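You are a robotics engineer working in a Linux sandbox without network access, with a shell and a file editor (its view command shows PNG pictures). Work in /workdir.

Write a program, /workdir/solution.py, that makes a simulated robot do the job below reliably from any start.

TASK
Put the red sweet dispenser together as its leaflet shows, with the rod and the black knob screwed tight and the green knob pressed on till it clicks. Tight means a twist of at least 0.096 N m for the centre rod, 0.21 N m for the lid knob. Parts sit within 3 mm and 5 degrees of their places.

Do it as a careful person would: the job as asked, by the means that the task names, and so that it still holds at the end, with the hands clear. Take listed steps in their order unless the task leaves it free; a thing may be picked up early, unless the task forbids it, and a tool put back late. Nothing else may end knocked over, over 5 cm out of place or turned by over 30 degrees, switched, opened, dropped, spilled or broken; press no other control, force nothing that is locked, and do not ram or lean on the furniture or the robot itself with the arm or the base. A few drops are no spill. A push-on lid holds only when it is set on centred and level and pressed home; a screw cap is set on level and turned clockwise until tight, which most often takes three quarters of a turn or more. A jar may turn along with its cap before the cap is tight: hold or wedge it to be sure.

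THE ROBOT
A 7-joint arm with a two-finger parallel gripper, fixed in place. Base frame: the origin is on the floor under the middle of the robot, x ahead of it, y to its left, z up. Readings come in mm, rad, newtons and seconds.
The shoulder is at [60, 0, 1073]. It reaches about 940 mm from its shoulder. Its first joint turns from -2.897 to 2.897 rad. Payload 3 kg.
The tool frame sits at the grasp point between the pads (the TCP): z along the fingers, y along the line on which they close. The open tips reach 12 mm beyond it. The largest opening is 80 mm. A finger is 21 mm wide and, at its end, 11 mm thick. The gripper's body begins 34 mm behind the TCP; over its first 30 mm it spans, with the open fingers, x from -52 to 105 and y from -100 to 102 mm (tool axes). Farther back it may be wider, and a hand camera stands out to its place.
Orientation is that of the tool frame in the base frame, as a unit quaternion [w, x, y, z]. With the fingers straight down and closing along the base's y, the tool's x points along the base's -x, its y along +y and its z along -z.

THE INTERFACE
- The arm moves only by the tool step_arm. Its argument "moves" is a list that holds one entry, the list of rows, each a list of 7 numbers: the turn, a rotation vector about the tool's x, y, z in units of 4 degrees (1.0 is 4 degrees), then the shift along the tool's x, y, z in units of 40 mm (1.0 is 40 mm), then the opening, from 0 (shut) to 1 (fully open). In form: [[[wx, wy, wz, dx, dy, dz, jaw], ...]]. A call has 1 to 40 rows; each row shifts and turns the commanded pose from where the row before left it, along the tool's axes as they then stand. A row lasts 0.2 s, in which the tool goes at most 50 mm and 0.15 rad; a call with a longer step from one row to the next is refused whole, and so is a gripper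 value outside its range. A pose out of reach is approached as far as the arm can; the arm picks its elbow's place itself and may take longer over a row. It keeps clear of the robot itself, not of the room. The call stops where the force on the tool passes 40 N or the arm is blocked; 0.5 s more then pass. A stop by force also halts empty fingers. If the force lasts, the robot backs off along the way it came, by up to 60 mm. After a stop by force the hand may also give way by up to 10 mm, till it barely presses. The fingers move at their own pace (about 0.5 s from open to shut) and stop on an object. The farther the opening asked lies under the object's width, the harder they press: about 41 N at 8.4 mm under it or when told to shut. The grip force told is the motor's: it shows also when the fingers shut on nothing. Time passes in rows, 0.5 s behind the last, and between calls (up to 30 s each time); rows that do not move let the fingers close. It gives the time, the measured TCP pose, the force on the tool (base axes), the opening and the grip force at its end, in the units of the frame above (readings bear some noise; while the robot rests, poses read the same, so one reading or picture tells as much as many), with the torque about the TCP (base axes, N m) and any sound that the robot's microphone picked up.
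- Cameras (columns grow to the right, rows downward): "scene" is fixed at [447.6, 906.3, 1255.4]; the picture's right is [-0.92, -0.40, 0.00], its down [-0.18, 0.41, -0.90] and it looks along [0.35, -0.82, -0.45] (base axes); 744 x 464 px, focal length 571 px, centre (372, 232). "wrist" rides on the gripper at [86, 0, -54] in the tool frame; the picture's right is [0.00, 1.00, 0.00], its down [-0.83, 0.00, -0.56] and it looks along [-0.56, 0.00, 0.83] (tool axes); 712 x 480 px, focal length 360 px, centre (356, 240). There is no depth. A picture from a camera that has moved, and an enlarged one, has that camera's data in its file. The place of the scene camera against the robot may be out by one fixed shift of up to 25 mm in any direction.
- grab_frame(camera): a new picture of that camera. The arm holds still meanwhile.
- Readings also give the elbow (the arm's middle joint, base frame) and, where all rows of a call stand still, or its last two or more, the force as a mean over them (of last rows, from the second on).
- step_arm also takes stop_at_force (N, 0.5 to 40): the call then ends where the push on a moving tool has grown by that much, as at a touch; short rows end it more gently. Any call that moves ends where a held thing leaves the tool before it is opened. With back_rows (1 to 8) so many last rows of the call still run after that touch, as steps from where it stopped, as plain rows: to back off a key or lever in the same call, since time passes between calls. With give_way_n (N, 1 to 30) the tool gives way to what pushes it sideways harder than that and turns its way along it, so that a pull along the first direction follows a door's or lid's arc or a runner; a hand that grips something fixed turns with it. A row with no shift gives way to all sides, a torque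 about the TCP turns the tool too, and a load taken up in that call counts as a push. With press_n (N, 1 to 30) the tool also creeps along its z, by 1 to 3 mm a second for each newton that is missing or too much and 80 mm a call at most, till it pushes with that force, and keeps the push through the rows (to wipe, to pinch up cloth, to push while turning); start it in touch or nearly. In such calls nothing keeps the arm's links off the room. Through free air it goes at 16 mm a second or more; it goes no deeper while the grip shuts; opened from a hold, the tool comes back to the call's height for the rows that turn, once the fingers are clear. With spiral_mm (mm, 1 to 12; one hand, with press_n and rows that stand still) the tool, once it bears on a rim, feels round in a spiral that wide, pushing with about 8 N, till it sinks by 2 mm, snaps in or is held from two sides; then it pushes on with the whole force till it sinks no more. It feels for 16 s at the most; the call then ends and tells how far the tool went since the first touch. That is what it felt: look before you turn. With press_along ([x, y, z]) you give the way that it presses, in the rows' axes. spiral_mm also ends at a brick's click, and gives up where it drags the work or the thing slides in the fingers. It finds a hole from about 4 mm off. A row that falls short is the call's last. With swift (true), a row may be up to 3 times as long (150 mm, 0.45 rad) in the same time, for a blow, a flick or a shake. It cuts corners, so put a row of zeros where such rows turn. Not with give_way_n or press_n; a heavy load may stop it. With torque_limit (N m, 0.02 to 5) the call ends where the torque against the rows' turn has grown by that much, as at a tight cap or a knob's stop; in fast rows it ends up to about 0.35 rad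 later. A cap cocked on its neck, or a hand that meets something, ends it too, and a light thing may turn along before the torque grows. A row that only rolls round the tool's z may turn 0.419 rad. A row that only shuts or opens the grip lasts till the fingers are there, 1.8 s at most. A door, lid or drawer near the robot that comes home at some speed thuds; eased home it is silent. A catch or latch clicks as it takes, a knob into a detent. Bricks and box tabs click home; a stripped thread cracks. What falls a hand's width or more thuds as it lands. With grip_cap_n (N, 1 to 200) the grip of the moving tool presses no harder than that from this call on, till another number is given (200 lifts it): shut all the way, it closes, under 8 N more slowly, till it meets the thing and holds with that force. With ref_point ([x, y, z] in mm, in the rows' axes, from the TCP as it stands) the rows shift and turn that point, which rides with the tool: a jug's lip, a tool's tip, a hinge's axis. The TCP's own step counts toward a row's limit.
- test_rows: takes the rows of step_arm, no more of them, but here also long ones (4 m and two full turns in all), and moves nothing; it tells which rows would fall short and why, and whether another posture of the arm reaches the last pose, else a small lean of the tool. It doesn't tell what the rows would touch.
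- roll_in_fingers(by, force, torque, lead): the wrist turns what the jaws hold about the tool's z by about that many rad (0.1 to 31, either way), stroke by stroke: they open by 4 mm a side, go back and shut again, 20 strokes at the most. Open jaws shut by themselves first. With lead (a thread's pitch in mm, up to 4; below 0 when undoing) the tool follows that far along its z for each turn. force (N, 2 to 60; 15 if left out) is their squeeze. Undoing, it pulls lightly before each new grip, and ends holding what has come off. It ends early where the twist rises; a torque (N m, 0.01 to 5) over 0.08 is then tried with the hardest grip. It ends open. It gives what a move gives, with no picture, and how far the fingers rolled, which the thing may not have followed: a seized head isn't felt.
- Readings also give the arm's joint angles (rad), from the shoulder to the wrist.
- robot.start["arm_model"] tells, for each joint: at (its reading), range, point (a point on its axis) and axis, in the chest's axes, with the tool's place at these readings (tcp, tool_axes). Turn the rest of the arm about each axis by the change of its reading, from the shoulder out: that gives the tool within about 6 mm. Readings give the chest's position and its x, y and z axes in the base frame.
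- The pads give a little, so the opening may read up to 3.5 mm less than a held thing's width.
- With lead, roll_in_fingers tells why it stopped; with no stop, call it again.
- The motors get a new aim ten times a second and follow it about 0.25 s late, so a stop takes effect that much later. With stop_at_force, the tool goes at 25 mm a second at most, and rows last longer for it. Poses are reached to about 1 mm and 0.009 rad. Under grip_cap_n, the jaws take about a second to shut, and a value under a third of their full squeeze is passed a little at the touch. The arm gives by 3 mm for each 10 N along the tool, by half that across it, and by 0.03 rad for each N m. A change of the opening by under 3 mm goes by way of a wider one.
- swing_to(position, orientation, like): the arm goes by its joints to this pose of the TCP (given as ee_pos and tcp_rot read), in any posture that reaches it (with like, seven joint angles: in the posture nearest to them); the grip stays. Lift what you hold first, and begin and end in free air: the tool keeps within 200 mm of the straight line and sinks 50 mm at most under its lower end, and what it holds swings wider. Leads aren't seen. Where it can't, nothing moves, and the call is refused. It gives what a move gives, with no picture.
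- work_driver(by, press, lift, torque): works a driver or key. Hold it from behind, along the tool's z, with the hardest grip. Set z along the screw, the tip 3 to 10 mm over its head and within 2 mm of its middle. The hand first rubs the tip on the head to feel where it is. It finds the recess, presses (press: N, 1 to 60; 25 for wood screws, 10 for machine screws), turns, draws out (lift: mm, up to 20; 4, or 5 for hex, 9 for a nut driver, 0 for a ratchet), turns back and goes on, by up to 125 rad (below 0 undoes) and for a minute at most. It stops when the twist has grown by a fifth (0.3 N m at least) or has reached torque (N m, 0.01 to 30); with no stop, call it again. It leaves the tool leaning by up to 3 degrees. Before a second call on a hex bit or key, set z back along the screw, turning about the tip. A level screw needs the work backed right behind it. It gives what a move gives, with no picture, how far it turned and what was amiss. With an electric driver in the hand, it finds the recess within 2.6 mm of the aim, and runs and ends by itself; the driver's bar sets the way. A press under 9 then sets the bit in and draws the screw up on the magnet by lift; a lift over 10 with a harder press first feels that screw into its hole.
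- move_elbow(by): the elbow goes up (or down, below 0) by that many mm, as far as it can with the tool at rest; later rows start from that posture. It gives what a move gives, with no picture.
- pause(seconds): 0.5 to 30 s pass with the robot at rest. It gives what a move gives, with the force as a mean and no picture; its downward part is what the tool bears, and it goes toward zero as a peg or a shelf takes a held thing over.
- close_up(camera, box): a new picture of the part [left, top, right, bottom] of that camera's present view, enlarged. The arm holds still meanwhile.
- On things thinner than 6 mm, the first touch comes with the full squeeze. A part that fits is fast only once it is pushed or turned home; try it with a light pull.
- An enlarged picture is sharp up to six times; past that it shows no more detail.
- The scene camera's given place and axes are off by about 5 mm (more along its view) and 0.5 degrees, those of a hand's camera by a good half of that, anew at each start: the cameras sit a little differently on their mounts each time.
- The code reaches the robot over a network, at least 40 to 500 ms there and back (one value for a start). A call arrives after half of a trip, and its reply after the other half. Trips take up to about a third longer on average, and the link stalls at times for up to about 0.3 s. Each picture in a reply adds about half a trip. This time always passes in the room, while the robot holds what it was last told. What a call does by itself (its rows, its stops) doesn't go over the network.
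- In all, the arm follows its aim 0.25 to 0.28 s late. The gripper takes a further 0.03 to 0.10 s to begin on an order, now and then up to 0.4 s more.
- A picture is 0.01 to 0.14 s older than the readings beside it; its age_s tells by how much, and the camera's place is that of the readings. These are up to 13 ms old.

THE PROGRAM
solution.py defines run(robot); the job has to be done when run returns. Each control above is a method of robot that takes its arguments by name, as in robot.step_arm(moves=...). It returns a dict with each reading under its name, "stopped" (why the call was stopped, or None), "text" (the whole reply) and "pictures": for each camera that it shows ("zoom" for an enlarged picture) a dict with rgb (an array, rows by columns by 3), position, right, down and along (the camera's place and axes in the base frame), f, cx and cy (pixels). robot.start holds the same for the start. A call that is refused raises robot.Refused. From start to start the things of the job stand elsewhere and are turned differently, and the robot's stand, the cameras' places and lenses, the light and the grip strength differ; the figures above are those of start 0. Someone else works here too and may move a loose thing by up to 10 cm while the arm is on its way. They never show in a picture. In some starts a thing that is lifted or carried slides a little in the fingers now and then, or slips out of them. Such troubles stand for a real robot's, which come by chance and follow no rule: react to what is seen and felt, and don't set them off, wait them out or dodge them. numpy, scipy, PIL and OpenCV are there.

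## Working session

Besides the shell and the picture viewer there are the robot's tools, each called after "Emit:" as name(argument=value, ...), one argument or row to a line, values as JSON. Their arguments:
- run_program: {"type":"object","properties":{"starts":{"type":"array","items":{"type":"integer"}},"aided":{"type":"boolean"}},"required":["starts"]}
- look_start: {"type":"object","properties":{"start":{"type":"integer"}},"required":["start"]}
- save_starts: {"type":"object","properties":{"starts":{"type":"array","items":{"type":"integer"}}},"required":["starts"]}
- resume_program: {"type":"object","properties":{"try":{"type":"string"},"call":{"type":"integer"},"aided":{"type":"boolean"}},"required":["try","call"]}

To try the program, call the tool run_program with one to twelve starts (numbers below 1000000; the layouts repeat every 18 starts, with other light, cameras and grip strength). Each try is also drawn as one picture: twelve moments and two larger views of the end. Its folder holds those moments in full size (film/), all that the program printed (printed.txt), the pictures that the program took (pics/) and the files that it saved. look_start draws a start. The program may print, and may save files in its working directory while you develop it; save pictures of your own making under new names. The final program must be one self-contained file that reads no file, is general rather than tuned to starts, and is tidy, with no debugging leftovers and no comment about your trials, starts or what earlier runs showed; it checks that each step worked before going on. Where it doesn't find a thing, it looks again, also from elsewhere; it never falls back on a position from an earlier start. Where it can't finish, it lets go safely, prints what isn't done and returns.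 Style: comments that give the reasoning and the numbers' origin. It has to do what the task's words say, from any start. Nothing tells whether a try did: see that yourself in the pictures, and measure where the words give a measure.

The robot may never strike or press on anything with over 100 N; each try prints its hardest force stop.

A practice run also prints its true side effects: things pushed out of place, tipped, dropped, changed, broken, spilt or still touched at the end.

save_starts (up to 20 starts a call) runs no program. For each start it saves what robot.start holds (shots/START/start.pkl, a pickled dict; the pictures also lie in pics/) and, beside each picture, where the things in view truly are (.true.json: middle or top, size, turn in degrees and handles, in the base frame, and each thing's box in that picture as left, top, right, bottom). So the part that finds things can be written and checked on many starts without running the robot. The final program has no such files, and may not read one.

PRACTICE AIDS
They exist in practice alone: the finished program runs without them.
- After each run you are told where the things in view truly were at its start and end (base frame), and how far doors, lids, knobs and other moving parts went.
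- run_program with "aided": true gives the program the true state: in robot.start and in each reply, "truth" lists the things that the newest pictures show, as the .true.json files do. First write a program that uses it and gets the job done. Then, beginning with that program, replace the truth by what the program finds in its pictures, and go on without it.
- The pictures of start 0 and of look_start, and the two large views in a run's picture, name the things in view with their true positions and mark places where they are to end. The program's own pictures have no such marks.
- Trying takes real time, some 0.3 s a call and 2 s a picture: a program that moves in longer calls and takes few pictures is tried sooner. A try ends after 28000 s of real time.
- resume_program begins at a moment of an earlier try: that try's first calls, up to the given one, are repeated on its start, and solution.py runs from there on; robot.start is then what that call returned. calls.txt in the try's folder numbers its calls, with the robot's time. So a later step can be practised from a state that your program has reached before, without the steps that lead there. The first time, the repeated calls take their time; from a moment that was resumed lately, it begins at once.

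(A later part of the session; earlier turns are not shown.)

Emit:
run_program(
  starts=[0,1,2,3,4,5,8,9,14,15,16,17],
  aided=true,
)

```text
start 0: the program ran to its end; ended at 155 s after 81 calls; force stops 0; side effects: none; picture: runs/017_start0/film.png
truly, at the start (base frame, mm): drive gear middle [660.0, -276.0, 750.0], turned -153.0 degrees; portion wheel middle [608.0, 404.0, 753.0], turned -157.0 degrees; guard plate middle [628.0, 247.0, 747.0], turned -129.0 degrees; dispenser drum middle [860.0, 402.0, 795.0], turned -66.0 degrees; dispenser lid middle [808.0, 253.0, 752.0], turned -90.0 degrees; catch cup middle [638.0, -147.0, 757.0], turned -160.0 degrees; centre rod middle [846.0, -200.0, 816.0], turned -83.0 degrees; lid knob middle [853.0, 14.0, 750.0], turned -159.0 degrees; turning knob middle [718.0, -184.0, 752.0], turned -17.0 degrees
truly, at the end (base frame, mm): drive gear middle [752.0, -239.0, 750.0], turned -154.0 degrees; portion wheel middle [608.0, 404.0, 753.0], turned -157.0 degrees; guard plate middle [628.0, 247.0, 747.0], turned -129.0 degrees; dispenser drum middle [860.0, 402.0, 795.0], turned -66.0 degrees; dispenser lid middle [808.0, 253.0, 752.0], turned -90.0 degrees; catch cup middle [638.0, -147.0, 757.0], turned -160.0 degrees; centre rod middle [846.0, -200.0, 816.0], turned -83.0 degrees; lid knob middle [853.0, 14.0, 750.0], turned -159.0 degrees; turning knob middle [718.0, -184.0, 752.0], turned -17.0 degrees; peg board middle [838.0, -143.0, 754.0], turned -83.0 degrees; dispenser base middle [694.0, 81.0, 795.0], turned -90.0 degrees; dispenser leaflet middle [1002.0, 71.0, 873.0], turned -90.0 degrees
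Not done: gear, wheel, guard, rod, drum, lid, black knob, green knob, cup - it isn't where it was

start 1: the program ran to its end; ended at 627 s after 308 calls; force stops 0; side effects: di nut is still touched; picture: runs/017_start1/film.png
truly, at the start (base frame, mm): drive gear middle [592.0, -215.0, 750.0], turned 85.0 degrees; portion wheel middle [565.0, 394.0, 753.0], turned -167.0 degrees; guard plate middle [489.0, 240.0, 747.0], turned 118.0 degrees; dispenser drum middle [834.0, 360.0, 795.0], turned -113.0 degrees; dispenser lid middle [653.0, 223.0, 752.0], turned -124.0 degrees; catch cup middle [474.0, -155.0, 757.0], turned 50.0 degrees; centre rod middle [712.0, -238.0, 816.0], turned -77.0 degrees; lid knob middle [706.0, -330.0, 750.0], turned 166.0 degrees; turning knob middle [646.0, -322.0, 752.0], turned -113.0 degrees; dispenser base middle [594.0, 31.0, 795.0], turned -90.0 degrees; peg board middle [699.0, -182.0, 754.0], turned -77.0 degrees
truly, at the end (base frame, mm): portion wheel middle [641.0, 56.0, 827.0], turned 163.0 degrees; guard plate middle [630.0, 55.0, 839.0], turned -90.0 degrees; dispenser drum middle [647.0, 55.0, 894.0], turned -163.0 degrees; dispenser lid middle [652.0, 55.0, 955.0], turned -154.0 degrees; catch cup middle [474.0, -155.0, 757.0], turned 50.0 degrees; centre rod middle [648.0, 55.0, 911.0], turned 51.0 degrees; lid knob middle [643.0, 56.0, 985.0], turned -117.0 degrees; turning knob middle [619.0, -322.0, 752.0], turned -112.0 degrees; dispenser base middle [600.0, 32.0, 802.0], turned -90.0 degrees; dispenser leaflet middle [888.0, 28.0, 873.0], turned -89.0 degrees
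Not done: black knob, green knob, cup - it can't be put in as it is held

start 2: the program ran to its end; ended at 334 s after 168 calls; force stops 1, the hardest at 40 N; side effects: none; picture: runs/017_start2/film.png
truly, at the start (base frame, mm): drive gear middle [484.0, 304.0, 750.0], turned -84.0 degrees; portion wheel middle [133.0, 743.0, 753.0], turned -146.0 degrees; guard plate middle [174.0, 586.0, 747.0], turned -124.0 degrees; dispenser drum middle [243.0, 834.0, 795.0], turned 122.0 degrees; dispenser lid middle [312.0, 690.0, 752.0], turned -37.0 degrees; catch cup middle [589.0, 243.0, 757.0], turned -117.0 degrees; centre rod middle [660.0, 298.0, 816.0], turned -46.0 degrees; lid knob middle [665.0, 399.0, 750.0], turned 4.0 degrees; turning knob middle [562.0, 489.0, 752.0], turned -146.0 degrees
truly, at the end (base frame, mm): portion wheel middle [373.0, 521.0, 824.0], turned -173.0 degrees; guard plate middle [366.0, 513.0, 835.0], turned -45.0 degrees; dispenser drum middle [243.0, 834.0, 795.0], turned 122.0 degrees; dispenser lid middle [312.0, 690.0, 752.0], turned -37.0 degrees; catch cup middle [589.0, 243.0, 757.0], turned -117.0 degrees; centre rod middle [660.0, 298.0, 816.0], turned -46.0 degrees; lid knob middle [665.0, 399.0, 750.0], turned 4.0 degrees; turning knob middle [562.0, 489.0, 752.0], turned -146.0 degrees; peg board middle [620.0, 339.0, 754.0], turned -46.0 degrees; dispenser base middle [363.0, 477.0, 795.0], turned -45.0 degrees; dispenser leaflet middle [563.0, 708.0, 873.0], turned -44.0 degrees
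Not done: rod, drum, lid, black knob, green knob, cup - there is no free way

start 3: the program ran to its end; ended at 1232 s after 523 calls; force stops 0; side effects: di nut is still touched; picture: runs/017_start3/film.png
truly, at the start (base frame, mm): drive gear middle [314.0, -445.0, 750.0], turned 68.0 degrees; portion wheel middle [625.0, -34.0, 753.0], turned 7.0 degrees; guard plate middle [540.0, -131.0, 747.0], turned 138.0 degrees; dispenser drum middle [834.0, -241.0, 795.0], turned -126.0 degrees; dispenser lid middle [641.0, -220.0, 752.0], turned -46.0 degrees; catch cup middle [217.0, -506.0, 757.0], turned 70.0 degrees; centre rod middle [396.0, -644.0, 816.0], turned -134.0 degrees; lid knob middle [304.0, -575.0, 750.0], turned -160.0 degrees; turning knob middle [325.0, -703.0, 752.0], turned -88.0 degrees; dispenser base middle [477.0, -363.0, 795.0], turned -135.0 degrees
truly, at the end (base frame, mm): portion wheel middle [523.0, -374.0, 824.0], turned -28.0 degrees; guard plate middle [514.0, -365.0, 835.0], turned -135.0 degrees; dispenser drum middle [522.0, -373.0, 891.0], turned -153.0 degrees; dispenser lid middle [522.0, -373.0, 952.0], turned -66.0 degrees; catch cup middle [217.0, -506.0, 757.0], turned 70.0 degrees; centre rod middle [522.0, -373.0, 908.0], turned -11.0 degrees; lid knob middle [529.0, -377.0, 991.0], turned 131.0 degrees; turning knob middle [325.0, -703.0, 752.0], turned -88.0 degrees; dispenser base middle [478.0, -362.0, 795.0], turned -135.0 degrees; dispenser leaflet middle [707.0, -549.0, 873.0], turned -136.0 degrees; peg board middle [436.0, -602.0, 754.0], turned -134.0 degrees
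Not done: black knob, green knob, cup - it doesn't go in

start 4: the program ran to its end; ended at 806 s after 364 calls; force stops 0; side effects: none; picture: runs/017_start4/film.png
truly, at the start (base frame, mm): drive gear middle [626.0, 84.0, 750.0], turned 20.0 degrees; portion wheel middle [280.0, 399.0, 753.0], turned 20.0 degrees; guard plate middle [387.0, 285.0, 747.0], turned -132.0 degrees; dispenser drum middle [373.0, 528.0, 795.0], turned -85.0 degrees; dispenser lid middle [477.0, 399.0, 752.0], turned 137.0 degrees; catch cup middle [705.0, -64.0, 757.0], turned -91.0 degrees; centre rod middle [781.0, 114.0, 816.0], turned -48.0 degrees; lid knob middle [537.0, 47.0, 750.0], turned 122.0 degrees; turning knob middle [867.0, 31.0, 752.0], turned -17.0 degrees; dispenser base middle [504.0, 194.0, 795.0], turned -45.0 degrees
truly, at the end (base frame, mm): portion wheel middle [515.0, 239.0, 824.0], turned -15.0 degrees; guard plate middle [507.0, 230.0, 835.0], turned -44.0 degrees; dispenser drum middle [514.0, 239.0, 891.0], turned -109.0 degrees; dispenser lid middle [514.0, 239.0, 952.0], turned 101.0 degrees; catch cup middle [705.0, -64.0, 757.0], turned -91.0 degrees; centre rod middle [515.0, 239.0, 908.0], turned 61.0 degrees; lid knob middle [431.0, 301.0, 750.0], turned 136.0 degrees; turning knob middle [867.0, 31.0, 752.0], turned -17.0 degrees; dispenser base middle [504.0, 195.0, 795.0], turned -45.0 degrees; dispenser leaflet middle [715.0, 411.0, 873.0], turned -45.0 degrees; peg board middle [742.0, 157.0, 754.0], turned -48.0 degrees
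Not done: black knob, green knob, cup - there is no free way

start 5: the program ran to its end; ended at 1019 s after 504 calls; force stops 0; side effects: di nut is still touched; picture: runs/017_start5/film.png
truly, at the start (base frame, mm): drive gear middle [427.0, 327.0, 750.0], turned 57.0 degrees; portion wheel middle [34.0, 653.0, 753.0], turned 54.0 degrees; guard plate middle [142.0, 560.0, 747.0], turned -54.0 degrees; dispenser drum middle [139.0, 800.0, 795.0], turned 167.0 degrees; dispenser lid middle [256.0, 687.0, 752.0], turned -55.0 degrees; catch cup middle [545.0, 300.0, 757.0], turned -21.0 degrees; centre rod middle [585.0, 407.0, 816.0], turned -53.0 degrees; lid knob middle [515.0, 375.0, 750.0], turned -68.0 degrees; turning knob middle [544.0, 199.0, 752.0], turned -123.0 degrees; dispenser base middle [327.0, 513.0, 795.0], turned -45.0 degrees
truly, at the end (base frame, mm): drive gear middle [338.0, 558.0, 816.0], turned 82.0 degrees; portion wheel middle [338.0, 558.0, 824.0], turned 28.0 degrees; guard plate middle [329.0, 549.0, 835.0], turned -45.0 degrees; dispenser drum middle [338.0, 557.0, 891.0], turned 152.0 degrees; dispenser lid middle [338.0, 557.0, 952.0], turned -152.0 degrees; catch cup middle [545.0, 300.0, 757.0], turned -21.0 degrees; centre rod middle [338.0, 557.0, 908.0], turned 69.0 degrees; lid knob middle [340.0, 565.0, 991.0], turned -178.0 degrees; turning knob middle [544.0, 199.0, 752.0], turned -123.0 degrees; dispenser base middle [327.0, 513.0, 795.0], turned -45.0 degrees; dispenser leaflet middle [564.0, 694.0, 873.0], turned -43.0 degrees; peg board middle [551.0, 454.0, 754.0], turned -53.0 degrees
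Not done: black knob, green knob, cup - it doesn't go in

start 8: the program ran to its end; ended at 1042 s after 540 calls; force stops 0; side effects: di nut is still touched; picture: runs/017_start8/film.png
truly, at the start (base frame, mm): drive gear middle [429.0, 242.0, 750.0], turned 55.0 degrees; portion wheel middle [113.0, 646.0, 753.0], turned 58.0 degrees; guard plate middle [198.0, 495.0, 747.0], turned 170.0 degrees; dispenser drum middle [260.0, 767.0, 795.0], turned -161.0 degrees; dispenser lid middle [306.0, 604.0, 752.0], turned -45.0 degrees; catch cup middle [489.0, 159.0, 757.0], turned -64.0 degrees; centre rod middle [593.0, 253.0, 816.0], turned -45.0 degrees; lid knob middle [619.0, 361.0, 750.0], turned 10.0 degrees; turning knob middle [701.0, 336.0, 752.0], turned 45.0 degrees; dispenser base middle [363.0, 407.0, 795.0], turned -45.0 degrees
truly, at the end (base frame, mm): drive gear middle [374.0, 451.0, 816.0], turned 30.0 degrees; portion wheel middle [374.0, 451.0, 824.0], turned 24.0 degrees; guard plate middle [365.0, 442.0, 835.0], turned -45.0 degrees; dispenser drum middle [373.0, 451.0, 891.0], turned -176.0 degrees; dispenser lid middle [374.0, 452.0, 952.0], turned -70.0 degrees; catch cup middle [489.0, 159.0, 757.0], turned -64.0 degrees; centre rod middle [373.0, 451.0, 908.0], turned 75.0 degrees; lid knob middle [377.0, 459.0, 993.0], turned -59.0 degrees; turning knob middle [701.0, 336.0, 752.0], turned 45.0 degrees; dispenser base middle [363.0, 407.0, 795.0], turned -45.0 degrees; dispenser leaflet middle [578.0, 616.0, 873.0], turned -43.0 degrees; peg board middle [552.0, 294.0, 754.0], turned -45.0 degrees
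Not done: black knob, green knob, cup - it doesn't go in

start 9: the program ran to its end; ended at 1194 s after 510 calls; force stops 0; side effects: di nut is still touched; picture: runs/017_start9/film.png
truly, at the start (base frame, mm): drive gear middle [535.0, -133.0, 750.0], turned 11.0 degrees; portion wheel middle [463.0, 399.0, 753.0], turned -38.0 degrees; guard plate middle [452.0, 246.0, 747.0], turned -82.0 degrees; dispenser drum middle [762.0, 428.0, 795.0], turned 81.0 degrees; dispenser lid middle [656.0, 283.0, 752.0], turned -93.0 degrees; catch cup middle [433.0, -96.0, 757.0], turned -123.0 degrees; centre rod middle [633.0, -213.0, 816.0], turned -90.0 degrees; lid knob middle [552.0, -231.0, 750.0], turned 24.0 degrees; turning knob middle [706.0, -166.0, 752.0], turned 64.0 degrees; peg board middle [633.0, -155.0, 754.0], turned -90.0 degrees
truly, at the end (base frame, mm): portion wheel middle [584.0, 105.0, 824.0], turned -74.0 degrees; guard plate middle [572.0, 106.0, 835.0], turned -93.0 degrees; dispenser drum middle [583.0, 105.0, 891.0], turned 28.0 degrees; dispenser lid middle [582.0, 105.0, 952.0], turned -113.0 degrees; catch cup middle [433.0, -96.0, 757.0], turned -123.0 degrees; centre rod middle [583.0, 105.0, 908.0], turned 38.0 degrees; lid knob middle [590.0, 108.0, 991.0], turned 38.0 degrees; turning knob middle [706.0, -166.0, 752.0], turned 64.0 degrees; dispenser base middle [544.0, 81.0, 795.0], turned -90.0 degrees; dispenser leaflet middle [851.0, 94.0, 873.0], turned -89.0 degrees; peg board middle [633.0, -155.0, 754.0], turned -90.0 degrees
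Not done: black knob, green knob, cup - it doesn't go in

start 14: the program ran to its end; ended at 593 s after 257 calls; force stops 0; side effects: none; picture: runs/017_start14/film.png
truly, at the start (base frame, mm): drive gear middle [600.0, -141.0, 750.0], turned 33.0 degrees; portion wheel middle [571.0, 358.0, 753.0], turned -177.0 degrees; guard plate middle [609.0, 202.0, 747.0], turned 60.0 degrees; dispenser drum middle [808.0, 353.0, 795.0], turned 101.0 degrees; dispenser lid middle [763.0, 200.0, 752.0], turned -86.0 degrees; catch cup middle [649.0, -246.0, 757.0], turned -103.0 degrees; centre rod middle [743.0, -288.0, 816.0], turned -85.0 degrees; lid knob middle [793.0, 77.0, 750.0], turned 47.0 degrees; turning knob middle [824.0, -230.0, 752.0], turned 71.0 degrees
truly, at the end (base frame, mm): guard plate middle [671.0, 55.0, 835.0], turned -91.0 degrees; dispenser drum middle [683.0, 55.0, 891.0], turned 42.0 degrees; dispenser lid middle [684.0, 55.0, 952.0], turned -105.0 degrees; catch cup middle [649.0, -246.0, 757.0], turned -103.0 degrees; centre rod middle [683.0, 55.0, 908.0], turned 32.0 degrees; lid knob middle [793.0, 77.0, 750.0], turned 47.0 degrees; turning knob middle [824.0, -230.0, 752.0], turned 71.0 degrees; dispenser base middle [644.0, 31.0, 795.0], turned -90.0 degrees; dispenser leaflet middle [950.0, 29.0, 873.0], turned -91.0 degrees; peg board middle [738.0, -230.0, 754.0], turned -85.0 degrees
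Not done: black knob, green knob, cup - no grip suits it

start 15: the program ran to its end; ended at 831 s after 441 calls; force stops 0; side effects: di nut is still touched; picture: runs/017_start15/film.png
truly, at the start (base frame, mm): drive gear middle [405.0, 225.0, 750.0], turned 107.0 degrees; portion wheel middle [-15.0, 694.0, 753.0], turned -39.0 degrees; guard plate middle [118.0, 607.0, 747.0], turned 112.0 degrees; dispenser drum middle [88.0, 808.0, 795.0], turned 154.0 degrees; dispenser lid middle [206.0, 715.0, 752.0], turned -51.0 degrees; catch cup middle [290.0, 303.0, 757.0], turned 57.0 degrees; centre rod middle [533.0, 369.0, 816.0], turned -59.0 degrees; lid knob middle [555.0, 336.0, 756.0], turned -45.0 degrees; turning knob middle [465.0, 495.0, 764.0], turned 148.0 degrees; dispenser base middle [257.0, 513.0, 795.0], turned -45.0 degrees
truly, at the end (base frame, mm): guard plate middle [259.0, 548.0, 835.0], turned -44.0 degrees; dispenser drum middle [267.0, 558.0, 891.0], turned 159.0 degrees; dispenser lid middle [268.0, 558.0, 952.0], turned -156.0 degrees; catch cup middle [290.0, 303.0, 757.0], turned 57.0 degrees; centre rod middle [267.0, 557.0, 908.0], turned 63.0 degrees; lid knob middle [245.0, 517.0, 986.0], turned -115.0 degrees; turning knob middle [465.0, 495.0, 764.0], turned 148.0 degrees; dispenser base middle [257.0, 513.0, 795.0], turned -45.0 degrees; dispenser leaflet middle [436.0, 753.0, 873.0], turned -42.0 degrees; peg board middle [503.0, 419.0, 754.0], turned -59.0 degrees
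Not done: black knob, green knob, cup - there is no place to put it down

start 16: the program ran to its end; ended at 833 s after 375 calls; force stops 0; side effects: none; picture: runs/017_start16/film.png
truly, at the start (base frame, mm): drive gear middle [438.0, 429.0, 750.0], turned -28.0 degrees; portion wheel middle [-27.0, 757.0, 753.0], turned -70.0 degrees; guard plate middle [149.0, 630.0, 747.0], turned -159.0 degrees; dispenser drum middle [122.0, 817.0, 795.0], turned -34.0 degrees; dispenser lid middle [251.0, 750.0, 752.0], turned -45.0 degrees; catch cup middle [484.0, 336.0, 757.0], turned -28.0 degrees; centre rod middle [578.0, 459.0, 816.0], turned -45.0 degrees; lid knob middle [564.0, 412.0, 756.0], turned 58.0 degrees; turning knob middle [301.0, 329.0, 752.0], turned -63.0 degrees; dispenser base middle [292.0, 548.0, 795.0], turned -45.0 degrees
truly, at the end (base frame, mm): portion wheel middle [303.0, 593.0, 824.0], turned -66.0 degrees; guard plate middle [294.0, 585.0, 835.0], turned -45.0 degrees; dispenser drum middle [303.0, 594.0, 891.0], turned -79.0 degrees; dispenser lid middle [303.0, 593.0, 952.0], turned -140.0 degrees; catch cup middle [226.0, 518.0, 765.0], turned -20.0 degrees; centre rod middle [303.0, 593.0, 908.0], turned 80.0 degrees; lid knob middle [303.0, 593.0, 974.0], turned -169.0 degrees; turning knob middle [369.0, 526.0, 812.0], turned -38.0 degrees; dispenser base middle [292.0, 549.0, 795.0], turned -45.0 degrees; peg board middle [537.0, 500.0, 754.0], turned -44.0 degrees; dispenser leaflet middle [501.0, 748.0, 873.0], turned -46.0 degrees
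The dispenser is put together.

start 17: the program ran to its end; ended at 1089 s after 560 calls; force stops 0; side effects: di jar is still touched; picture: runs/017_start17/film.png
truly, at the start (base frame, mm): drive gear middle [213.0, -408.0, 750.0], turned 102.0 degrees; portion wheel middle [713.0, 46.0, 753.0], turned 48.0 degrees; guard plate middle [624.0, -28.0, 747.0], turned -63.0 degrees; dispenser drum middle [807.0, -95.0, 795.0], turned 63.0 degrees; dispenser lid middle [715.0, -216.0, 752.0], turned -135.0 degrees; catch cup middle [417.0, -512.0, 757.0], turned 67.0 degrees; centre rod middle [283.0, -514.0, 816.0], turned -125.0 degrees; lid knob middle [396.0, -181.0, 750.0], turned -26.0 degrees; turning knob middle [344.0, -582.0, 752.0], turned 56.0 degrees; dispenser base middle [513.0, -257.0, 795.0], turned -135.0 degrees; peg board middle [317.0, -466.0, 754.0], turned -125.0 degrees; dispenser leaflet middle [736.0, -450.0, 873.0], turned -136.0 degrees
truly, at the end (base frame, mm): drive gear middle [557.0, -268.0, 816.0], turned 148.0 degrees; portion wheel middle [557.0, -268.0, 824.0], turned 33.0 degrees; guard plate middle [548.0, -259.0, 835.0], turned -135.0 degrees; dispenser drum middle [559.0, -268.0, 905.0], turned 35.0 degrees; dispenser lid middle [715.0, -216.0, 752.0], turned -135.0 degrees; catch cup middle [417.0, -512.0, 757.0], turned 67.0 degrees; centre rod middle [557.0, -267.0, 908.0], turned -83.0 degrees; lid knob middle [396.0, -181.0, 750.0], turned -26.0 degrees; turning knob middle [344.0, -582.0, 752.0], turned 56.0 degrees; dispenser base middle [513.0, -257.0, 795.0], turned -135.0 degrees; dispenser leaflet middle [736.0, -450.0, 873.0], turned -136.0 degrees; peg board middle [317.0, -466.0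, 754.0], turned -125.0 degrees
Not done: drum, lid, black knob, green knob, cup - it doesn't go in
```

```bash
cd /workdir; f() { awk "/$2/{p=1} p" runs/017_start$1/log.txt | grep -v "noted\|centred\|free \[" | cut -c1-200 | head -n $3; }; echo == 16; f 16 "inspect black" 60; echo == 3; f 3 "inspect black" 24; echo == 1; f 1 "inspect black" 22; grep -h keys runs/017_start1/log.txt
```

```text
== 16
inspect black knob 0.64 0.71 [  57.75 -312.83    5.35    4.98   -8.05  -44.74]
grip best_seating 0.87 [ 39.21 648.11 760.01  41.08  -8.3   -4.06]
last look 0.64 [-0.15  1.47  0.  ] true[2.5 0.2 0.9] tilt 30
gripped 28.9 33.2 [-0.09  0.13 -0.14] [ 0.4   0.56 -0.36  0.2  -0.13 -0.08]
  in hand 0.39 0.50 0.79 [  1.8   0.   -0.8   5.  -16.5   0.7] true[-0.7 -0.5 -0.4] tilt 27 SLID
  in hand 0.61 0.73 0.74 [ 0.2  0.2 -1.  -1.4  0.7 -0.4] true[-0.2  0.3 -0.3] tilt 4 
  site 0.26 0.26 [ 0.09 -0.25  0.  ]
  lowered [ -0.22   0.18 228.37] [ 0.   0.4 -0.6] False
  press 4 {} [ -0.05   0.2  226.17] [-2.02  2.09  2.93] [0.05, 0.24, 0.05] None []
  stroke 4.971 [ -0.08   0.08 225.46] [-3.7  2.8  3.8] None [-0.27, 0.08, 0.02]
  pull [ -0.26   0.02 225.46] [0.  2.6 1. ] True
  roll [  0.23  -0.23 237.57  -0.64  -0.36 -11.96] None ['fingers rolled: 14.992', 'strokes: 7'] 651.2
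    [292 roll_in_fingers] the twist at the wrist rose to the torque asked for ['fingers rolled: 1.292', 'strokes: 4']
  roll [ -0.05  -0.38 237.87  -0.49   0.73  65.94] the twist at the wrist rose to the torque asked for ['fingers rolled: 1.292', 'strokes: 4'] 687.1
  site 0.72 0.72 [ 0.34  0.1  -0.11]
seated black knob 0.77 [ 0.11  0.34 -0.66  0.02 -0.15  0.  ] true[ 1.  -0.4  0.8] 690.6
inspect green knob 0.98 0.96 [-187.62 -185.97    0.      0.      0.    -44.72]
grip best_seating 2.2 [ 53.91 407.05 760.56  56.09 -30.    -0.  ]
last look 0.95 [ 0.25 -0.27  0.  ] true[1.  0.3 0.1]
gripped 32.7 32.7 [ 0.18 -0.13  0.07] [ 0.15  0.36  0.6  -0.08  0.03 -0.13]
  in hand 0.86 0.90 0.90 [ 0.2 -0.  -0.1  0.  -0.8 -0. ] true[-0.5 -0.4  0.5] 
  in hand 0.89 0.94 0.95 [ 1.3 -0.  -0.8  0.5 -1.4 -0.3] true[-0.2 -0.8  0.8] 
  site 0.80 0.80 [-0.51  0.49  0.03]
  lowered [ -0.1  -94.09  70.45] [-0.5 -0.8  0.6] True
    [319 step_arm] None ['heard: snap']
  press 8 {} [ -0.41 -93.96  60.85] [-2.62 -4.08  3.84] [-0.05, 0.08, 0.02] None ['heard: snap']
  site 0.61 0.61 [-0.14  1.24  0.64]
seated green knob 0.97 [-0.86 -1.78  0.74  0.1  -0.05 -0.  ] true[ 0.3 -0.1 -0.6] 737.5
inspect cup 0.94 0.86 [ -55.47 -310.02    0.      0.      0.    -45.37]
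grip best_seating 0.69 [ 38.52 540.5  771.21   1.48 -25.    -0.  ]
last look 0.85 [0.75 0.53 0.  ] true[ 0.3 -1.1  0.1]
gripped 53.6 33.4 [0.   0.08 0.19] [-0.37  0.26 -0.04  0.06  0.2   0.  ]
  in hand 0.76 0.75 0.77 [-0.2 -0.3  0.2 -0.5 -0.2  0.3] true[ 0.6 -1.  -0.6] 
    [338 step_arm] stopped in row 8: the held thing left the tool; the commanded pose is now the measured one []
SETBACK cup it didn't come up freely 0.4 [ -55.57 -310.05   71.27] 758.0
inspect cup 0.85 0.84 [ -53.68 -303.88    0.      0.      0.    -45.37]
grip best_seating 0.69 [ 39.18 541.58 771.21   0.82 -25.    -0.  ]
last look 0.83 [0.18 0.3  0.  ] true[ 0.  -0.5  0.1]
gripped 53.3 32.7 [-0.1   0.1   0.18] [ 0.23 -0.49  0.28 -0.13 -0.26  0.11]
  in hand 0.75 0.73 0.77 [-0.4 -0.1  0.2 -0.2  0.3  0.1] true[ 0.3 -0.  -0. ] 
  in hand 0.79 0.80 0.80 [-0.3 -0.2 -0.1  0.  -0.2 -0. ] true[ 0.  -0.6 -0.3] 
  site 0.29 0.29 [-0.17 -0.47 -0.29]
  lowered [-109.61   -0.34    8.1 ] [0.4 0.3 1.4] True
  press 8 {} [-109.46   -0.32    8.  ] [ 0.22 -0.05  7.03] [0.01, -0.06, -0.02] None []
  press 8 {} [-109.54   -0.23    8.  ] [0.29 0.56 7.5 ] [-0.09, -0.03, 0.02] None []
  press 8 {'spiral_mm': 3} [-107.51    1.18    6.1 ] [0.69 0.15 7.38] [-0.02, -0.03, -0.01] None ['the tool went since the first touch: [0.4, 2.6, -2.0]']
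  site 0.48 0.48 [ 0.07 -0.77 -0.43]
seated cup 0.57 [-1.86 -0.09  1.51 -0.18  2.53 -0.  ] true[3.1 3.6 0.7] 824.2
  site 0.48 0.48 [-0.02 -0.83 -0.44]
seated cup 0.69 [-0.83 -0.06  1.04 -0.29  2.01  0.  ] true[2.6 2.9 1.1] 833.0
== 3
inspect black knob 0.98 0.85 [ -11.93 -296.81    0.      0.      0.     44.75]
grip best_seating 0.63 [-66.97 624.67 754.61  -3.03  -0.    -0.  ]
last look 0.79 [-0.11 -0.24  0.  ] true[-0.2  0.1  0.4]
gripped 29.0 42.0 [0.29 0.07 0.  ] [ 0.22 -0.76  0.85  0.19 -0.13  0.05]
  in hand 0.69 0.81 0.81 [ 0.5 -0.1 -0.9 -0.1  0.1 -0. ] true[-1.  -0.1 -0.2] 
  in hand 0.74 0.82 0.83 [ 0.5 -0.1 -1.  -0.1 -0.1  0. ] true[-0.5  0.3 -0.6] 
  site 0.11 0.58 [ 8.68  2.83 -4.  ]
  in hand 0.72 0.81 0.79 [ 0.5 -0.1 -1.  -0.6 -0.   0. ] true[0.  0.8 0.3] 
  site 0.69 0.69 [-0.05  0.15  0.  ]
  lowered [  0.6   -0.68 231.02] [ 0.1 -0.7  1.2] True
  press 4 {} [  1.42  -0.09 230.92] [-0.69  0.44  3.56] [0.01, 0.03, -0.02] None []
  stroke 5.061454830783556 [  1.63  -0.52 230.92] [ 0.5 -0.4  3.6] None [0.03, 0.03, 0.02]
  pull [  1.51  -0.02 236.02] [ 1.2  0.1 -0.2] False
  AGAIN
  in hand 0.74 0.88 0.88 [ 0.4  0.  -0.9  0.3 -0.  -0. ] true[-0.3  0.4 -0. ] SLID
  in hand 0.84 0.81 0.81 [ 0.3 -0.1 -0.2 -0.9  0.   0. ] true[-0.5  0.  -0.2] 
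  site 0.65 0.65 [-0.21 -0.01 -0.  ]
  lowered [ -0.27   0.05 231.71] [-0.4  0.4  0.2] True
  press 4 {} [ -0.21   0.12 231.61] [-0.38  0.26  3.31] [0.03, 0.01, -0.02] None []
  stroke 5.061454830783556 [  0.42  -0.95 231.41] [-0.5 -0.9  4.9] None [0.01, 0.05, 0.03]
  pull [ -0.28   0.09 235.61] [0.1 0.1 0.2] False
  AGAIN
  in hand 0.89 0.88 0.88 [ 0.2 -0.1 -0.1 -0.2  0.1  0. ] true[-0.7  1.  -0.1] 
  in hand 0.85 0.82 0.82 [ 0.3 -0.1 -0.2 -1.   0.1  0. ] true[-0.1  0.5  0.4] 
== 1
inspect black knob 0.82 0.85 [  72.2  -385.52    0.      0.      0.     -0.11]
grip best_seating 2.25 [-27.08 726.07 755.76 117.08   5.    -0.  ]
last look 0.81 [0.04 0.45 0.  ] true[-0.5  0.   0.1]
  met [ 1.11 -0.44 -4.71 -0.24  0.11 -0.01] [-0.2  0.4  0.9]
SETBACK black knob the fingers met something 48.0 [  72.69 -385.76   20.66] 516.0
inspect black knob 0.97 0.86 [  72.15 -385.35    0.      0.      0.     -0.11]
grip best_seating 2.25 [-27.07 725.95 755.76 117.07   5.     0.  ]
last look 0.78 [ 0.09 -0.08  0.  ] true[-0.5  0.4  0.1]
  met [ 0.65 -0.46 -4.78 -0.    0.02  0.08] [ 1.3 -0.7  0.4]
SETBACK black knob the fingers met something 47.9 [  72.7  -385.67   20.69] 545.5
inspect black knob 0.97 0.85 [  72.19 -385.11    0.      0.      0.     -0.11]
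grip best_seating 2.24 [-27.05 725.87 755.76 117.05   5.     0.  ]
last look 0.82 [ 0.01 -0.08  0.  ] true[-0.5  0.2  0.1]
  met [ 1.4  -1.   -4.55  0.08 -0.22 -0.08] [-0.1 -0.4  0.1]
SETBACK black knob the fingers met something 47.8 [  73.21 -386.19   20.52] 575.0
inspect black knob 0.96 0.85 [  72.63 -385.54    0.      0.      0.     -0.11]
grip best_seating 2.22 [-27.06 726.46 755.76 117.06   5.     0.  ]
last look 0.78 [-0.47  0.24  0.  ] true[-0.4  0.3  0.1]
gripped 28.8 33.0 [ 0.02 -0.01  0.  ] [ 0.14 -0.21  0.68 -0.   -0.14  0.08]
  in hand 0.08 0.08 0.28 [-2.1  1.  -6.8  1.4 31.4 -0.3] true[-1.  -0.4  7.6] SLID
  in hand 0.30 0.30 0.71 [-7.4 -0.1  0.9  0.9 -1.4 -0.4] true[ 5.6 -1.1  7. ] tilt 32 SLID
  site 0.11 0.11 [ 0.41  0.03 -0.04]
keys ['stopped', 'text', 'time', 'ee_pos', 'tcp_rot', 'force', 'mean force', 'moment', 'grip_width', 'grip_force', 'joint angles', 'elbow', "joints allow a turn about the tool's z of", 'chest position', 'chest axes', 'truth', 'pictures']
```

```bash
cd /workdir; f() { awk "/$2/{p=1} p" runs/017_start$1/log.txt | grep -v "noted\|centred\|free \[" | cut -c1-200 | head -n $3; }; echo == 0; f 0 "inspect gear" 24; echo == 2; f 2 "inspect rod" 24;  echo == 1; tail -n 14 runs/017_start1/log.txt | cut -c1-200; echo == 4; f 4 "inspect black" 24
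```

```text
== 0
inspect gear 0.88 0.84 [ -72.93 -380.42    0.      0.      0.     -0.04]
grip best_seating 1.69 [-24.64 659.69 761.49 -25.36 -25.     0.  ]
last look 0.0 [-0.11  0.03  0.  ] true[92.5 36.  -0.1]
SETBACK gear it isn't where it was 79.9 [ -74.88 -377.96   71.2 ] 104.9
inspect gear 0.0 0.84 [  19.32 -343.84    0.      0.      0.     -0.04]
grip best_seating 0.56 [-19.02 731.77 758.13 -90.98  -0.     0.  ]
last look 0.53 [-0.02  0.17  0.  ] true[ 0.2 -0.7 -0.1]
SETBACK gear it isn't where it was 79.9 [  19.55 -343.59   68.31] 120.5
inspect gear 0.89 0.79 [  19.43 -343.58    0.      0.      0.     -0.04]
grip best_seating 0.56 [-18.99 731.79 758.13 -91.    -0.     0.  ]
last look 0.57 [0.11 0.27 0.  ] true[-0.1 -1.1 -0.1]
SETBACK gear it isn't where it was 79.9 [  19.76 -343.7    67.61] 137.4
inspect gear 0.9 0.82 [  19.34 -343.62    0.      0.      0.     -0.04]
grip best_seating 0.56 [-19.   731.72 758.13 -91.    -0.     0.  ]
last look 0.49 [0.12 0.15 0.  ] true[ 0.  -0.9 -0.1]
SETBACK gear it isn't where it was 79.9 [  19.82 -343.54   68.64] 154.2
== 2
inspect rod 0.87 0.85 [  43.73 -360.8    12.      0.      0.    -45.02]
grip best_seating 0.94 [ 26.47 669.27 849.94  53.53   5.    -0.  ]
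SETBACK rod there is no free way 80.0 [  -5.89 -292.26  236.67] 272.3
inspect rod 0.73 0.83 [  44.12 -360.61   12.      0.      0.    -45.02]
grip best_seating 0.94 [ 26.5  669.58 849.94  53.51   5.     0.  ]
SETBACK rod there is no free way 80.0 [  68.19 -330.5   253.12] 293.1
inspect rod 0.89 0.85 [  43.98 -361.37   12.      0.      0.    -45.02]
grip best_seating 0.94 [ 26.43 669.69 849.94  53.57   5.     0.  ]
SETBACK rod there is no free way 80.0 [  -5.89 -292.95  236.55] 313.3
inspect rod 0.73 0.84 [  44.26 -361.18   12.      0.      0.    -45.02]
grip best_seating 0.94 [ 26.45 669.89 849.94  53.55   5.     0.  ]
SETBACK rod there is no free way 80.0 [  68.14 -330.75  253.14] 333.7
== 1
SETBACK black knob the fingers met something 47.8 [  73.21 -386.19   20.52] 575.0
  free [  72.11 -385.28    0.57    0.06    0.2    -0.11]
inspect black knob 0.96 0.85 [  72.63 -385.54    0.      0.      0.     -0.11]
grip best_seating 2.22 [-27.06 726.46 755.76 117.06   5.     0.  ]
last look 0.78 [-0.47  0.24  0.  ] true[-0.4  0.3  0.1]
gripped 28.8 33.0 [ 0.02 -0.01  0.  ] [ 0.14 -0.21  0.68 -0.   -0.14  0.08]
  in hand 0.08 0.08 0.28 [-2.1  1.  -6.8  1.4 31.4 -0.3] true[-1.  -0.4  7.6] SLID
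  in hand 0.30 0.30 0.71 [-7.4 -0.1  0.9  0.9 -1.4 -0.4] true[ 5.6 -1.1  7. ] tilt 32 SLID
  site 0.11 0.11 [ 0.41  0.03 -0.04]
  in hand 0.25 0.31 0.70 [-9.8 -0.3  3.3 -0.7 26.6  0.6] true[15.4 -1.4  0.1] tilt 30 SLID
  site 0.16 0.16 [-0.05 -0.06 -0.15]
  in hand 0.28 0.28 0.50 [ 7.9 -0.2 -3.7 -0.7 28.8  1.7] true[ 3.4 -0.2 -3.5] tilt 57 SLID
  site 0.00 0.00 [-0.01 -2.05  0.  ]
SETBACK black knob it can't be put in as it is held 28.8 [ 14.04  -0.76 247.98] 627.1
== 4
inspect black knob 0.92 0.83 [-119.35 -152.19    0.      0.      0.    -44.91]
grip best_seating 0.66 [  5.63 480.69 754.87  24.37  -0.     0.  ]
last look 0.81 [-0.34 -0.2   0.  ] true[-1.   0.1  0.1]
gripped 28.9 43.0 [0.16 0.24 0.11] [-1.    0.04 -0.02  0.14 -0.08 -0.02]
  in hand 0.75 0.76 0.76 [ 0.2 -0.  -0.3  0.   0.3 -0. ] true[ 0.8  0.8 -0.2] 
  in hand 0.86 0.85 0.85 [ 0.4 -0.  -0.6 -0.6  0.1  0. ] true[-1.  -0.2  0.4] 
  site 0.18 0.51 [ 6.83 -0.94 -3.48]
  in hand 0.85 0.85 0.84 [ 0.2 -0.  -0.4  0.2 -0.6  0. ] true[-1.  -0.5 -0.1] 
  site 0.45 0.45 [ 0.33  0.18 -0.15]
  lowered [  0.99  -0.35 231.31] [ 0.2 -0.2 -0.1] True
  press 4 {} [  1.08  -0.29 231.21] [-0.06 -0.37  3.71] [0.0, 0.04, -0.03] None []
  stroke 5.061454830783556 [ -0.16  -0.04 231.41] [ 1.4 -0.4  2.4] None [-0.04, 0.01, 0.0]
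  pull [  0.5    0.71 235.61] [ 0.4 -0.8 -1.2] False
  AGAIN
  in hand 0.82 0.84 0.84 [ 0.3 -0.1 -0.5 -0.4  0.2  0. ] true[ 0.1 -0.5  0.8] tilt 1 
  in hand 0.81 0.81 0.81 [ 0.3 -0.  -0.4 -0.1 -0.1  0. ] true[-0.8 -0.2  0.4] 
  site 0.51 0.51 [ 0.49  0.01 -0.19]
  lowered [  0.93   0.46 231.63] [0.2 0.1 0.6] True
  press 4 {} [  1.14   0.4  231.63] [-0.67 -0.13  3.71] [0.0, 0.01, -0.01] None []
  stroke 5.061454830783556 [  0.16   0.67 231.63] [ 1.2 -0.5  2.5] None [-0.02, 0.01, 0.02]
  pull [  0.8    0.64 235.83] [0.3 0.1 0.7] False
  AGAIN
  in hand 0.92 0.94 0.94 [ 0.3 -0.  -0.4 -0.   0.3 -0. ] true[ 0.2 -0.7 -0. ] 
  in hand 0.79 0.78 0.78 [ 0.2 -0.  -0.2 -0.  -0.5  0. ] true[-0.8 -0.5 -0.5] 
```

```bash
cd /workdir; for s in 1 3 4 5 8 9 14 15 16 17; do echo == $s; awk '/inspect drum/{p=1} /inspect lid/{p=0} p' runs/017_start$s/log.txt | grep "snag\|lowered\|seated\|SETB\|SLID\|AGAIN\|press" | cut -c1-150 | head -n 19; done
```

```text
== 1
  in hand 0.66 0.80 0.74 [ 0.3  0.9 -0.2 -0.1 -0.2  0. ] true[0.2 0.6 0.4] SLID
  lowered [ 0.57  0.13 96.07] [-0.7  0.   0.5] True
seated drum 0.85 [ 0.22 -0.11  0.48 -0.   -0.   -0.  ] true[-0.6  0.2  0.1] 446.1
== 3
SETBACK drum it isn't where it was 80.0 [132.92 260.66 157.18] 458.8
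  in hand 0.60 0.67 0.77 [ 1.2  0.5  0.3 -0.  -0.  -0. ] true[-0.1 -0.7 -0.6] SLID
  lowered [ 0.66  0.6  96.06] [ 0.6  0.4 -1. ] True
seated drum 0.87 [ 0.34  0.84  0.46 -0.02 -0.   -0.  ] true[ 0.2 -0.8  0.4] 520.0
== 4
  lowered [ 0.42 -1.07 95.7 ] [-0.4  1.4  0.6] True
seated drum 0.89 [-0.21  0.58  0.68 -0.   -0.12 -0.  ] true[-0.8 -0.3 -0.1] 451.3
== 5
  in hand 0.57 0.59 0.72 [ 0.9 -0.5  0.  -0.1  0.   0. ] true[ 0.6  0.2 -0.2] SLID
  in hand 0.52 0.50 0.78 [ 0.3 -0.1  6.7  0.6 -0.2 -0. ] true[ 0.1 -0.4 -0.3] tilt 1 SLID
  lowered [-0.27  0.1  96.48] [ 0.8 -0.1  0.4] True
seated drum 0.56 [-0.12 -0.1   0.31  0.07  0.18  0.  ] true[2.  5.4 0.4] 430.0
== 8
  lowered [-0.64  0.32 96.31] [1.1 0.  0.1] True
seated drum 0.58 [ 0.06  0.01 -0.21 -0.01 -0.07 -0.  ] true[4.8 4.3 0.5] 499.4
== 9
  in hand 0.55 0.55 0.79 [ 0.9  0.5  5.4 -0.5 -0.  -0. ] true[ 0.2  1.  -0.6] tilt 1 SLID
  lowered [-0.29 -0.21 95.88] [-0.8 -0.9 -0.6] True
seated drum 0.91 [-0.2  -0.3   0.57 -0.01  0.02 -0.  ] true[-0.   0.9  0.5] 537.3
== 14
  in hand 0.67 0.70 0.83 [ 0.4  0.4  1.2 -0.  -0.2 -0. ] true[-0.3 -1.  -0.4] SLID
  lowered [-0.4  -0.73 95.71] [ 0.6  0.5 -0.4] True
seated drum 0.88 [-0.76 -0.52  0.24 -0.09  0.01 -0.  ] true[ 0.6 -0.4  0.3] 485.1
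== 15
  lowered [ -1.22  -0.58 100.3 ] [-0.2  0.8  1.3] True
  press 3.5 {} [ -0.89  -0.55 100.24] [-0.42 -0.05  2.19] [0.02, 0.09, 0.04] None []
  snag [-0.02 -0.19  3.32] [ 7. -2.  0.] [ -0.19  -0.82 102.88]
  lowered [ -1.17  -0.73 100.04] [-0.2 -0.9  0.3] True
  press 3.5 {} [ -1.3    0.02 100.17] [-0.15 -0.18  1.86] [0.09, 0.12, 0.05] None []
  snag [ 0.06 -0.47  3.  ] [23. 23.  0.] [ -0.83  -0.87 102.57]
  lowered [ -1.22  -1.16 101.88] [-0.6  0.6 -1.3] True
  press 3.5 {} [ -1.92  -0.96 100.24] [-0.61  2.3   1.55] [0.22, 0.11, -0.11] None []
  snag [-0.15  0.8   2.61] [12. -7.  0.] [ -2.04  -1.33 101.07]
  lowered [-2.   -0.77 99.98] [-0.1 -0.2 -0.4] True
  press 3.5 {} [ -1.99  -0.02 100.1 ] [-0.34  0.    2.05] [0.06, 0.14, 0.03] None []
  snag [ 0.   -0.53  3.18] [ 3. 29.  0.] [ -2.25  -0.44 102.41]
  lowered [ -2.01  -1.86 103.41] [ 0.8 -0.2 -1.1] True
  press 3.5 {} [ -2.38  -0.74 100.38] [-0.38  0.84  0.94] [0.08, 0.21, -0.02] None []
  snag [ 0.8  -0.4   2.44] [-21.  21.   0.] [ -1.71  -1.33 101.87]
  lowered [ -1.87  -1.39 102.3 ] [-1.1  1.  -0.7] True
  press 3.5 {} [ -1.96  -1.06 100.34] [-0.21  0.1   1.45] [0.04, 0.15, 0.02] None []
  snag [-0.12  0.43  2.66] [-41.  23.   0.] [ -2.03  -0.96 102.18]
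  lowered [ -0.92  -1.7  103.08] [ 0.3  0.7 -1.5] True
== 16
  lowered [ 0.56  0.35 96.07] [0.5 0.3 0.5] True
seated drum 0.58 [-0.43  0.35  0.3   0.08  0.29 -0.  ] true[7.1 7.6 0.4] 463.3
== 17
  lowered [ -0.19   0.01 101.69] [-0.5 -0.2  0.6] True
  press 3.5 {} [ -0.32   0.25 101.59] [0.   0.17 1.72] [0.11, -0.09, 0.03] None []
  snag [0.35 0.18 2.64] [-5.  9.  0.] [  1.02   0.68 103.45]
  lowered [  0.2    0.63 101.65] [ 0.5 -0.9  0.6] True
  press 3.5 {} [  0.07   1.08 101.55] [0.28 0.11 1.89] [0.13, -0.12, -0.01] None []
  snag [0.26 0.16 3.1 ] [-10.  22.   0.] [  0.66   1.38 103.55]
  lowered [ -0.05  -0.12 101.68] [ 1.1 -0.1 -0.8] True
  press 3.5 {} [ -0.42   0.31 101.69] [ 0.08 -0.02  1.88] [0.12, -0.08, 0.01] None []
  snag [-0.28  0.1   2.77] [-4. 22.  0.] [ -0.88  -0.61 103.85]
  lowered [  0.38  -0.6  101.95] [-0.2  1.   0.2] True
  press 3.5 {} [  0.04  -0.24 101.98] [1.37 0.84 1.59] [0.08, -0.1, -0.07] None []
  snag [1.14 0.81 2.52] [ -7. -42.   0.] [  0.19  -1.13 103.95]
  lowered [  0.66   0.58 101.48] [-0.8 -0.2  0.9] True
  press 3.5 {} [  0.34   0.46 101.55] [-0.18  0.04  2.09] [0.14, -0.09, 0.02] None []
  snag [-0.37  0.07  3.18] [-0. 32.  0.] [  1.05   0.7  103.62]
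  lowered [  0.83   0.53 101.85] [-0.6  0.5  0.4] True
  press 3.5 {} [  0.64   0.91 101.85] [-0.4   0.12  1.99] [0.12, 0.01, 0.01] None []
  snag [-0.41  0.15  3.11] [-7. -3.  0.] [  1.46  -0.21 104.28]
  lowered [  1.21   1.05 101.75] [0.2 0.1 1.2] True
```

```bash
cd /workdir; for s in 5 8 15 16 17; do echo == $s; awk '/inspect drum/{p=1} /inspect lid/{p=0} p' runs/017_start$s/log.txt | grep "in hand\|site\|seated\|gripped\|grip b" | cut -c1-150 | head -n 9; done; echo; grep -h "SLID" runs/017_*/log.txt | wc -l; for s in 0 1 2 3 4 5 8 9 14 15 16 17; do echo -n "$s: "; awk '/^inspect/{n=$2} /SLID/{printf "%s[%s] ", n, substr($0,index($0,"[")+1,32)} /left the tool/{printf "%s:DROP ", n} /last look 0.[0-3]/{printf "%s:MOVED ", n}' runs/017_start$s/log.txt | tr -s ' ' | cut -c1-330; echo; done
```

```text
== 5
grip best_seating 0.44 [ 80.7  792.62 846.76 -10.7   -0.     0.  ]
gripped 3.1 43.0 [-0.17 -0.08 -0.2 ] [ 1.11 -0.4   0.07  0.07 -0.09  0.11]
  in hand 0.57 0.59 0.72 [ 0.9 -0.5  0.  -0.1  0.   0. ] true[ 0.6  0.2 -0.2] SLID
  in hand 0.52 0.50 0.78 [ 0.3 -0.1  6.7  0.6 -0.2 -0. ] true[ 0.1 -0.4 -0.3] tilt 1 SLID
  site 0.52 0.52 [0.2  0.11 0.  ]
  in hand 0.78 0.77 0.76 [ 0.  0. -0.  0.  0.  0.] true[ 0.5 -0.2  0.5] 
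  site 0.46 0.46 [ 0.19  0.25 -0.01]
  site 0.40 0.51 [-5.89 -3.04  4.03]
seated drum 0.56 [-0.12 -0.1   0.31  0.07  0.18  0.  ] true[2.  5.4 0.4] 430.0
== 8
grip best_seating 0.42 [ 79.22 790.92 847.2    0.78  -0.     0.  ]
gripped 3.7 28.4 [ 0.35  0.19 -0.15] [ 0.49 -0.33  0.18 -0.07  0.09 -0.02]
  in hand 0.80 0.80 0.80 [-0.   0.4  0.2  0.  -0.   0. ] true[0.9 0.2 0.2] 
  in hand 0.81 0.84 0.86 [ 0.   0.5  0.  -0.1 -0.  -0. ] true[ 0.9 -0.8  0.4] 
  site 0.36 0.36 [-0.27  0.72 -0.04]
  site 0.32 0.52 [-7.44  0.42  4.62]
seated drum 0.58 [ 0.06  0.01 -0.21 -0.01 -0.07 -0.  ] true[4.8 4.3 0.5] 499.4
== 15
grip best_seating 0.44 [ 84.33 792.8  847.19 -14.33  -0.     0.  ]
gripped 3.2 23.0 [-0.37  0.16  0.54] [-0.47  0.83 -0.67  0.07 -0.09 -0.05]
  in hand 0.76 0.80 0.80 [-0.5 -0.9  0.1 -0.2  0.   0. ] true[-0.6  0.6  0.2] 
  in hand 0.80 0.88 0.86 [-0.2 -1.1 -0.3 -0.1 -0.   0. ] true[-0.8  1.2  0.8] 
  site 0.53 0.53 [-0.02 -0.07 -0.03]
  in hand 0.72 0.77 0.85 [-1.1 -0.5  1.1  0.1 -0.3  0. ] true[ 0.2  0.2 -0.7] tilt 1 SLID
  in hand 0.85 0.85 0.84 [ 0.2 -0.1 -0.3  0.  -0.1 -0. ] true[-0.6  0.6 -0.7] 
  site 0.49 0.49 [-0.29 -0.09 -0.07]
  in hand 0.86 0.86 0.85 [ 0.3 -0.2 -0.5  0.1 -0.1  0. ] true[-0.3  1.3 -0.6] tilt 1 
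== 16
grip best_seating 0.47 [ 88.84 790.98 846.85  31.16  -0.     0.  ]
gripped 3.4 32.8 [ 0.23  0.46 -0.03] [ 0.24 -0.09 -0.2   0.14 -0.21  0.  ]
  in hand 0.74 0.76 0.76 [-0.2  0.5  0.1  0.1 -0.1 -0. ] true[ 0.4 -0.5 -0.3] 
  in hand 0.78 0.79 0.80 [-0.2  0.5  0.1  0.  -0.1  0. ] true[-0.1 -0.8  0.3] 
  site 0.45 0.45 [ 0.22  0.36 -0.03]
  site 0.35 0.51 [-8.5 -0.5 -0. ]
seated drum 0.58 [-0.43  0.35  0.3   0.08  0.29 -0.  ] true[7.1 7.6 0.4] 463.3
== 17
grip best_seating 0.42 [-11.18 752.08 847.39   1.18  -0.     0.  ]
gripped 3.5 25.0 [-0.11  0.23  0.15] [ 0.15  0.04  0.85 -0.01 -0.11 -0.13]
  in hand 0.61 0.65 0.71 [ 0.  -0.8  0.1 -0.2  0.4  0. ] true[ 0.2 -0.2  0.6] 
  in hand 0.71 0.77 0.81 [ 0.5 -0.2 -0.3  0.2  0.3 -0. ] true[-0.6 -1.   0.9] 
  site 0.47 0.47 [ 0.   -0.31  0.02]
  in hand 0.51 0.57 0.78 [ 1.  -0.5  3.3  0.1  0.1 -0. ] true[-0.5 -0.3  0.4] SLID
  in hand 0.78 0.78 0.78 [-0.   0.1 -0.   0.1 -0.  -0. ] true[ 0.1 -0.6  0.7] 
  site 0.46 0.46 [ 0.07 -0.02  0.09]
  in hand 0.79 0.80 0.79 [ 0.3 -0.2 -0.6  0.3 -0.  -0. ] true[-0.7 -0.6  1.5] 

33
0: gear:MOVED 

1: drum[ 0.3 0.9 -0.2 -0.1 -0.2 0. ] t] lid[ 0.8 0. 0.1 0. -0.3 0. ] t] black[-2.1 1. -6.8 1.4 31.4 -0.3] t] black[-7.4 -0.1 0.9 0.9 -1.4 -0.4] t] black[-9.8 -0.3 3.3 -0.7 26.6 0.6] t] black[ 7.9 -0.2 -3.7 -0.7 28.8 1.7] t] 

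2: 
3: gear[ 0.6 -0. 0.1 -0.1 0. -0. ] t] drum:MOVED drum[ 1.2 0.5 0.3 -0. -0. -0. ] t] black[ 0.4 0. -0.9 0.3 -0. -0. ] t] 

4: guard[ 0.9 -0. 0.3 -0. -2.1 -0.3] t] black:MOVED 

5: drum[ 0.9 -0.5 0. -0.1 0. 0. ] t] drum[ 0.3 -0.1 6.7 0.6 -0.2 -0. ] t] lid:DROP black[-0.4 0. 4.2 -1.8 -0.6 -0. ] t] 

8: guard:DROP black[ 0.3 -0.2 3.3 -1. 0.2 -0. ] t] black[ 0.9 -0.2 0.6 0.3 -0.1 0. ] t] black[-0.7 -0. 4.5 0. 0.5 0. ] t] black[-0.3 -0.2 4.2 -0.8 1.3 0. ] t] black[-0.3 0.1 3.1 0.4 0.2 0. ] t] 

9: gear[ 1.2 -0.2 12.9 -0.1 -0.1 -0. ] t] wheel:DROP wheel:DROP drum[ 0.9 0.5 5.4 -0.5 -0. -0. ] t] black[ 0.8 -0.2 0.2 0.1 0.3 0. ] t] black[ 0.1 0. 2.2 0.9 0.5 -0. ] t] black[-0.2 0.1 4.3 0.1 -0.2 -0. ] t] black[ 0.6 -0.3 4.5 0.1 0. -0. ] t] 

14: drum[ 0.4 0.4 1.2 -0. -0.2 -0. ] t] 

15: drum[-1.1 -0.5 1.1 0.1 -0.3 0. ] t] drum[ 0. 0.6 6.7 -0.5 -0.1 0. ] t] lid[-1.1 -0.1 6.3 0. 0.2 -0. ] t] black[ 5.4 -0.3 2.8 -0.1 -20.1 -] 

16: black[ 1.8 0. -0.8 5. -16.5 ] cup:DROP 

17: drum[ 1. -0.5 3.3 0.1 0.1 -0. ] t] drum[ 0.2 -0.5 2.6 0.2 -0. -0. ] t] drum[ 0.4 -0.6 2.4 0.5 0.2 -0. ] t] 
```

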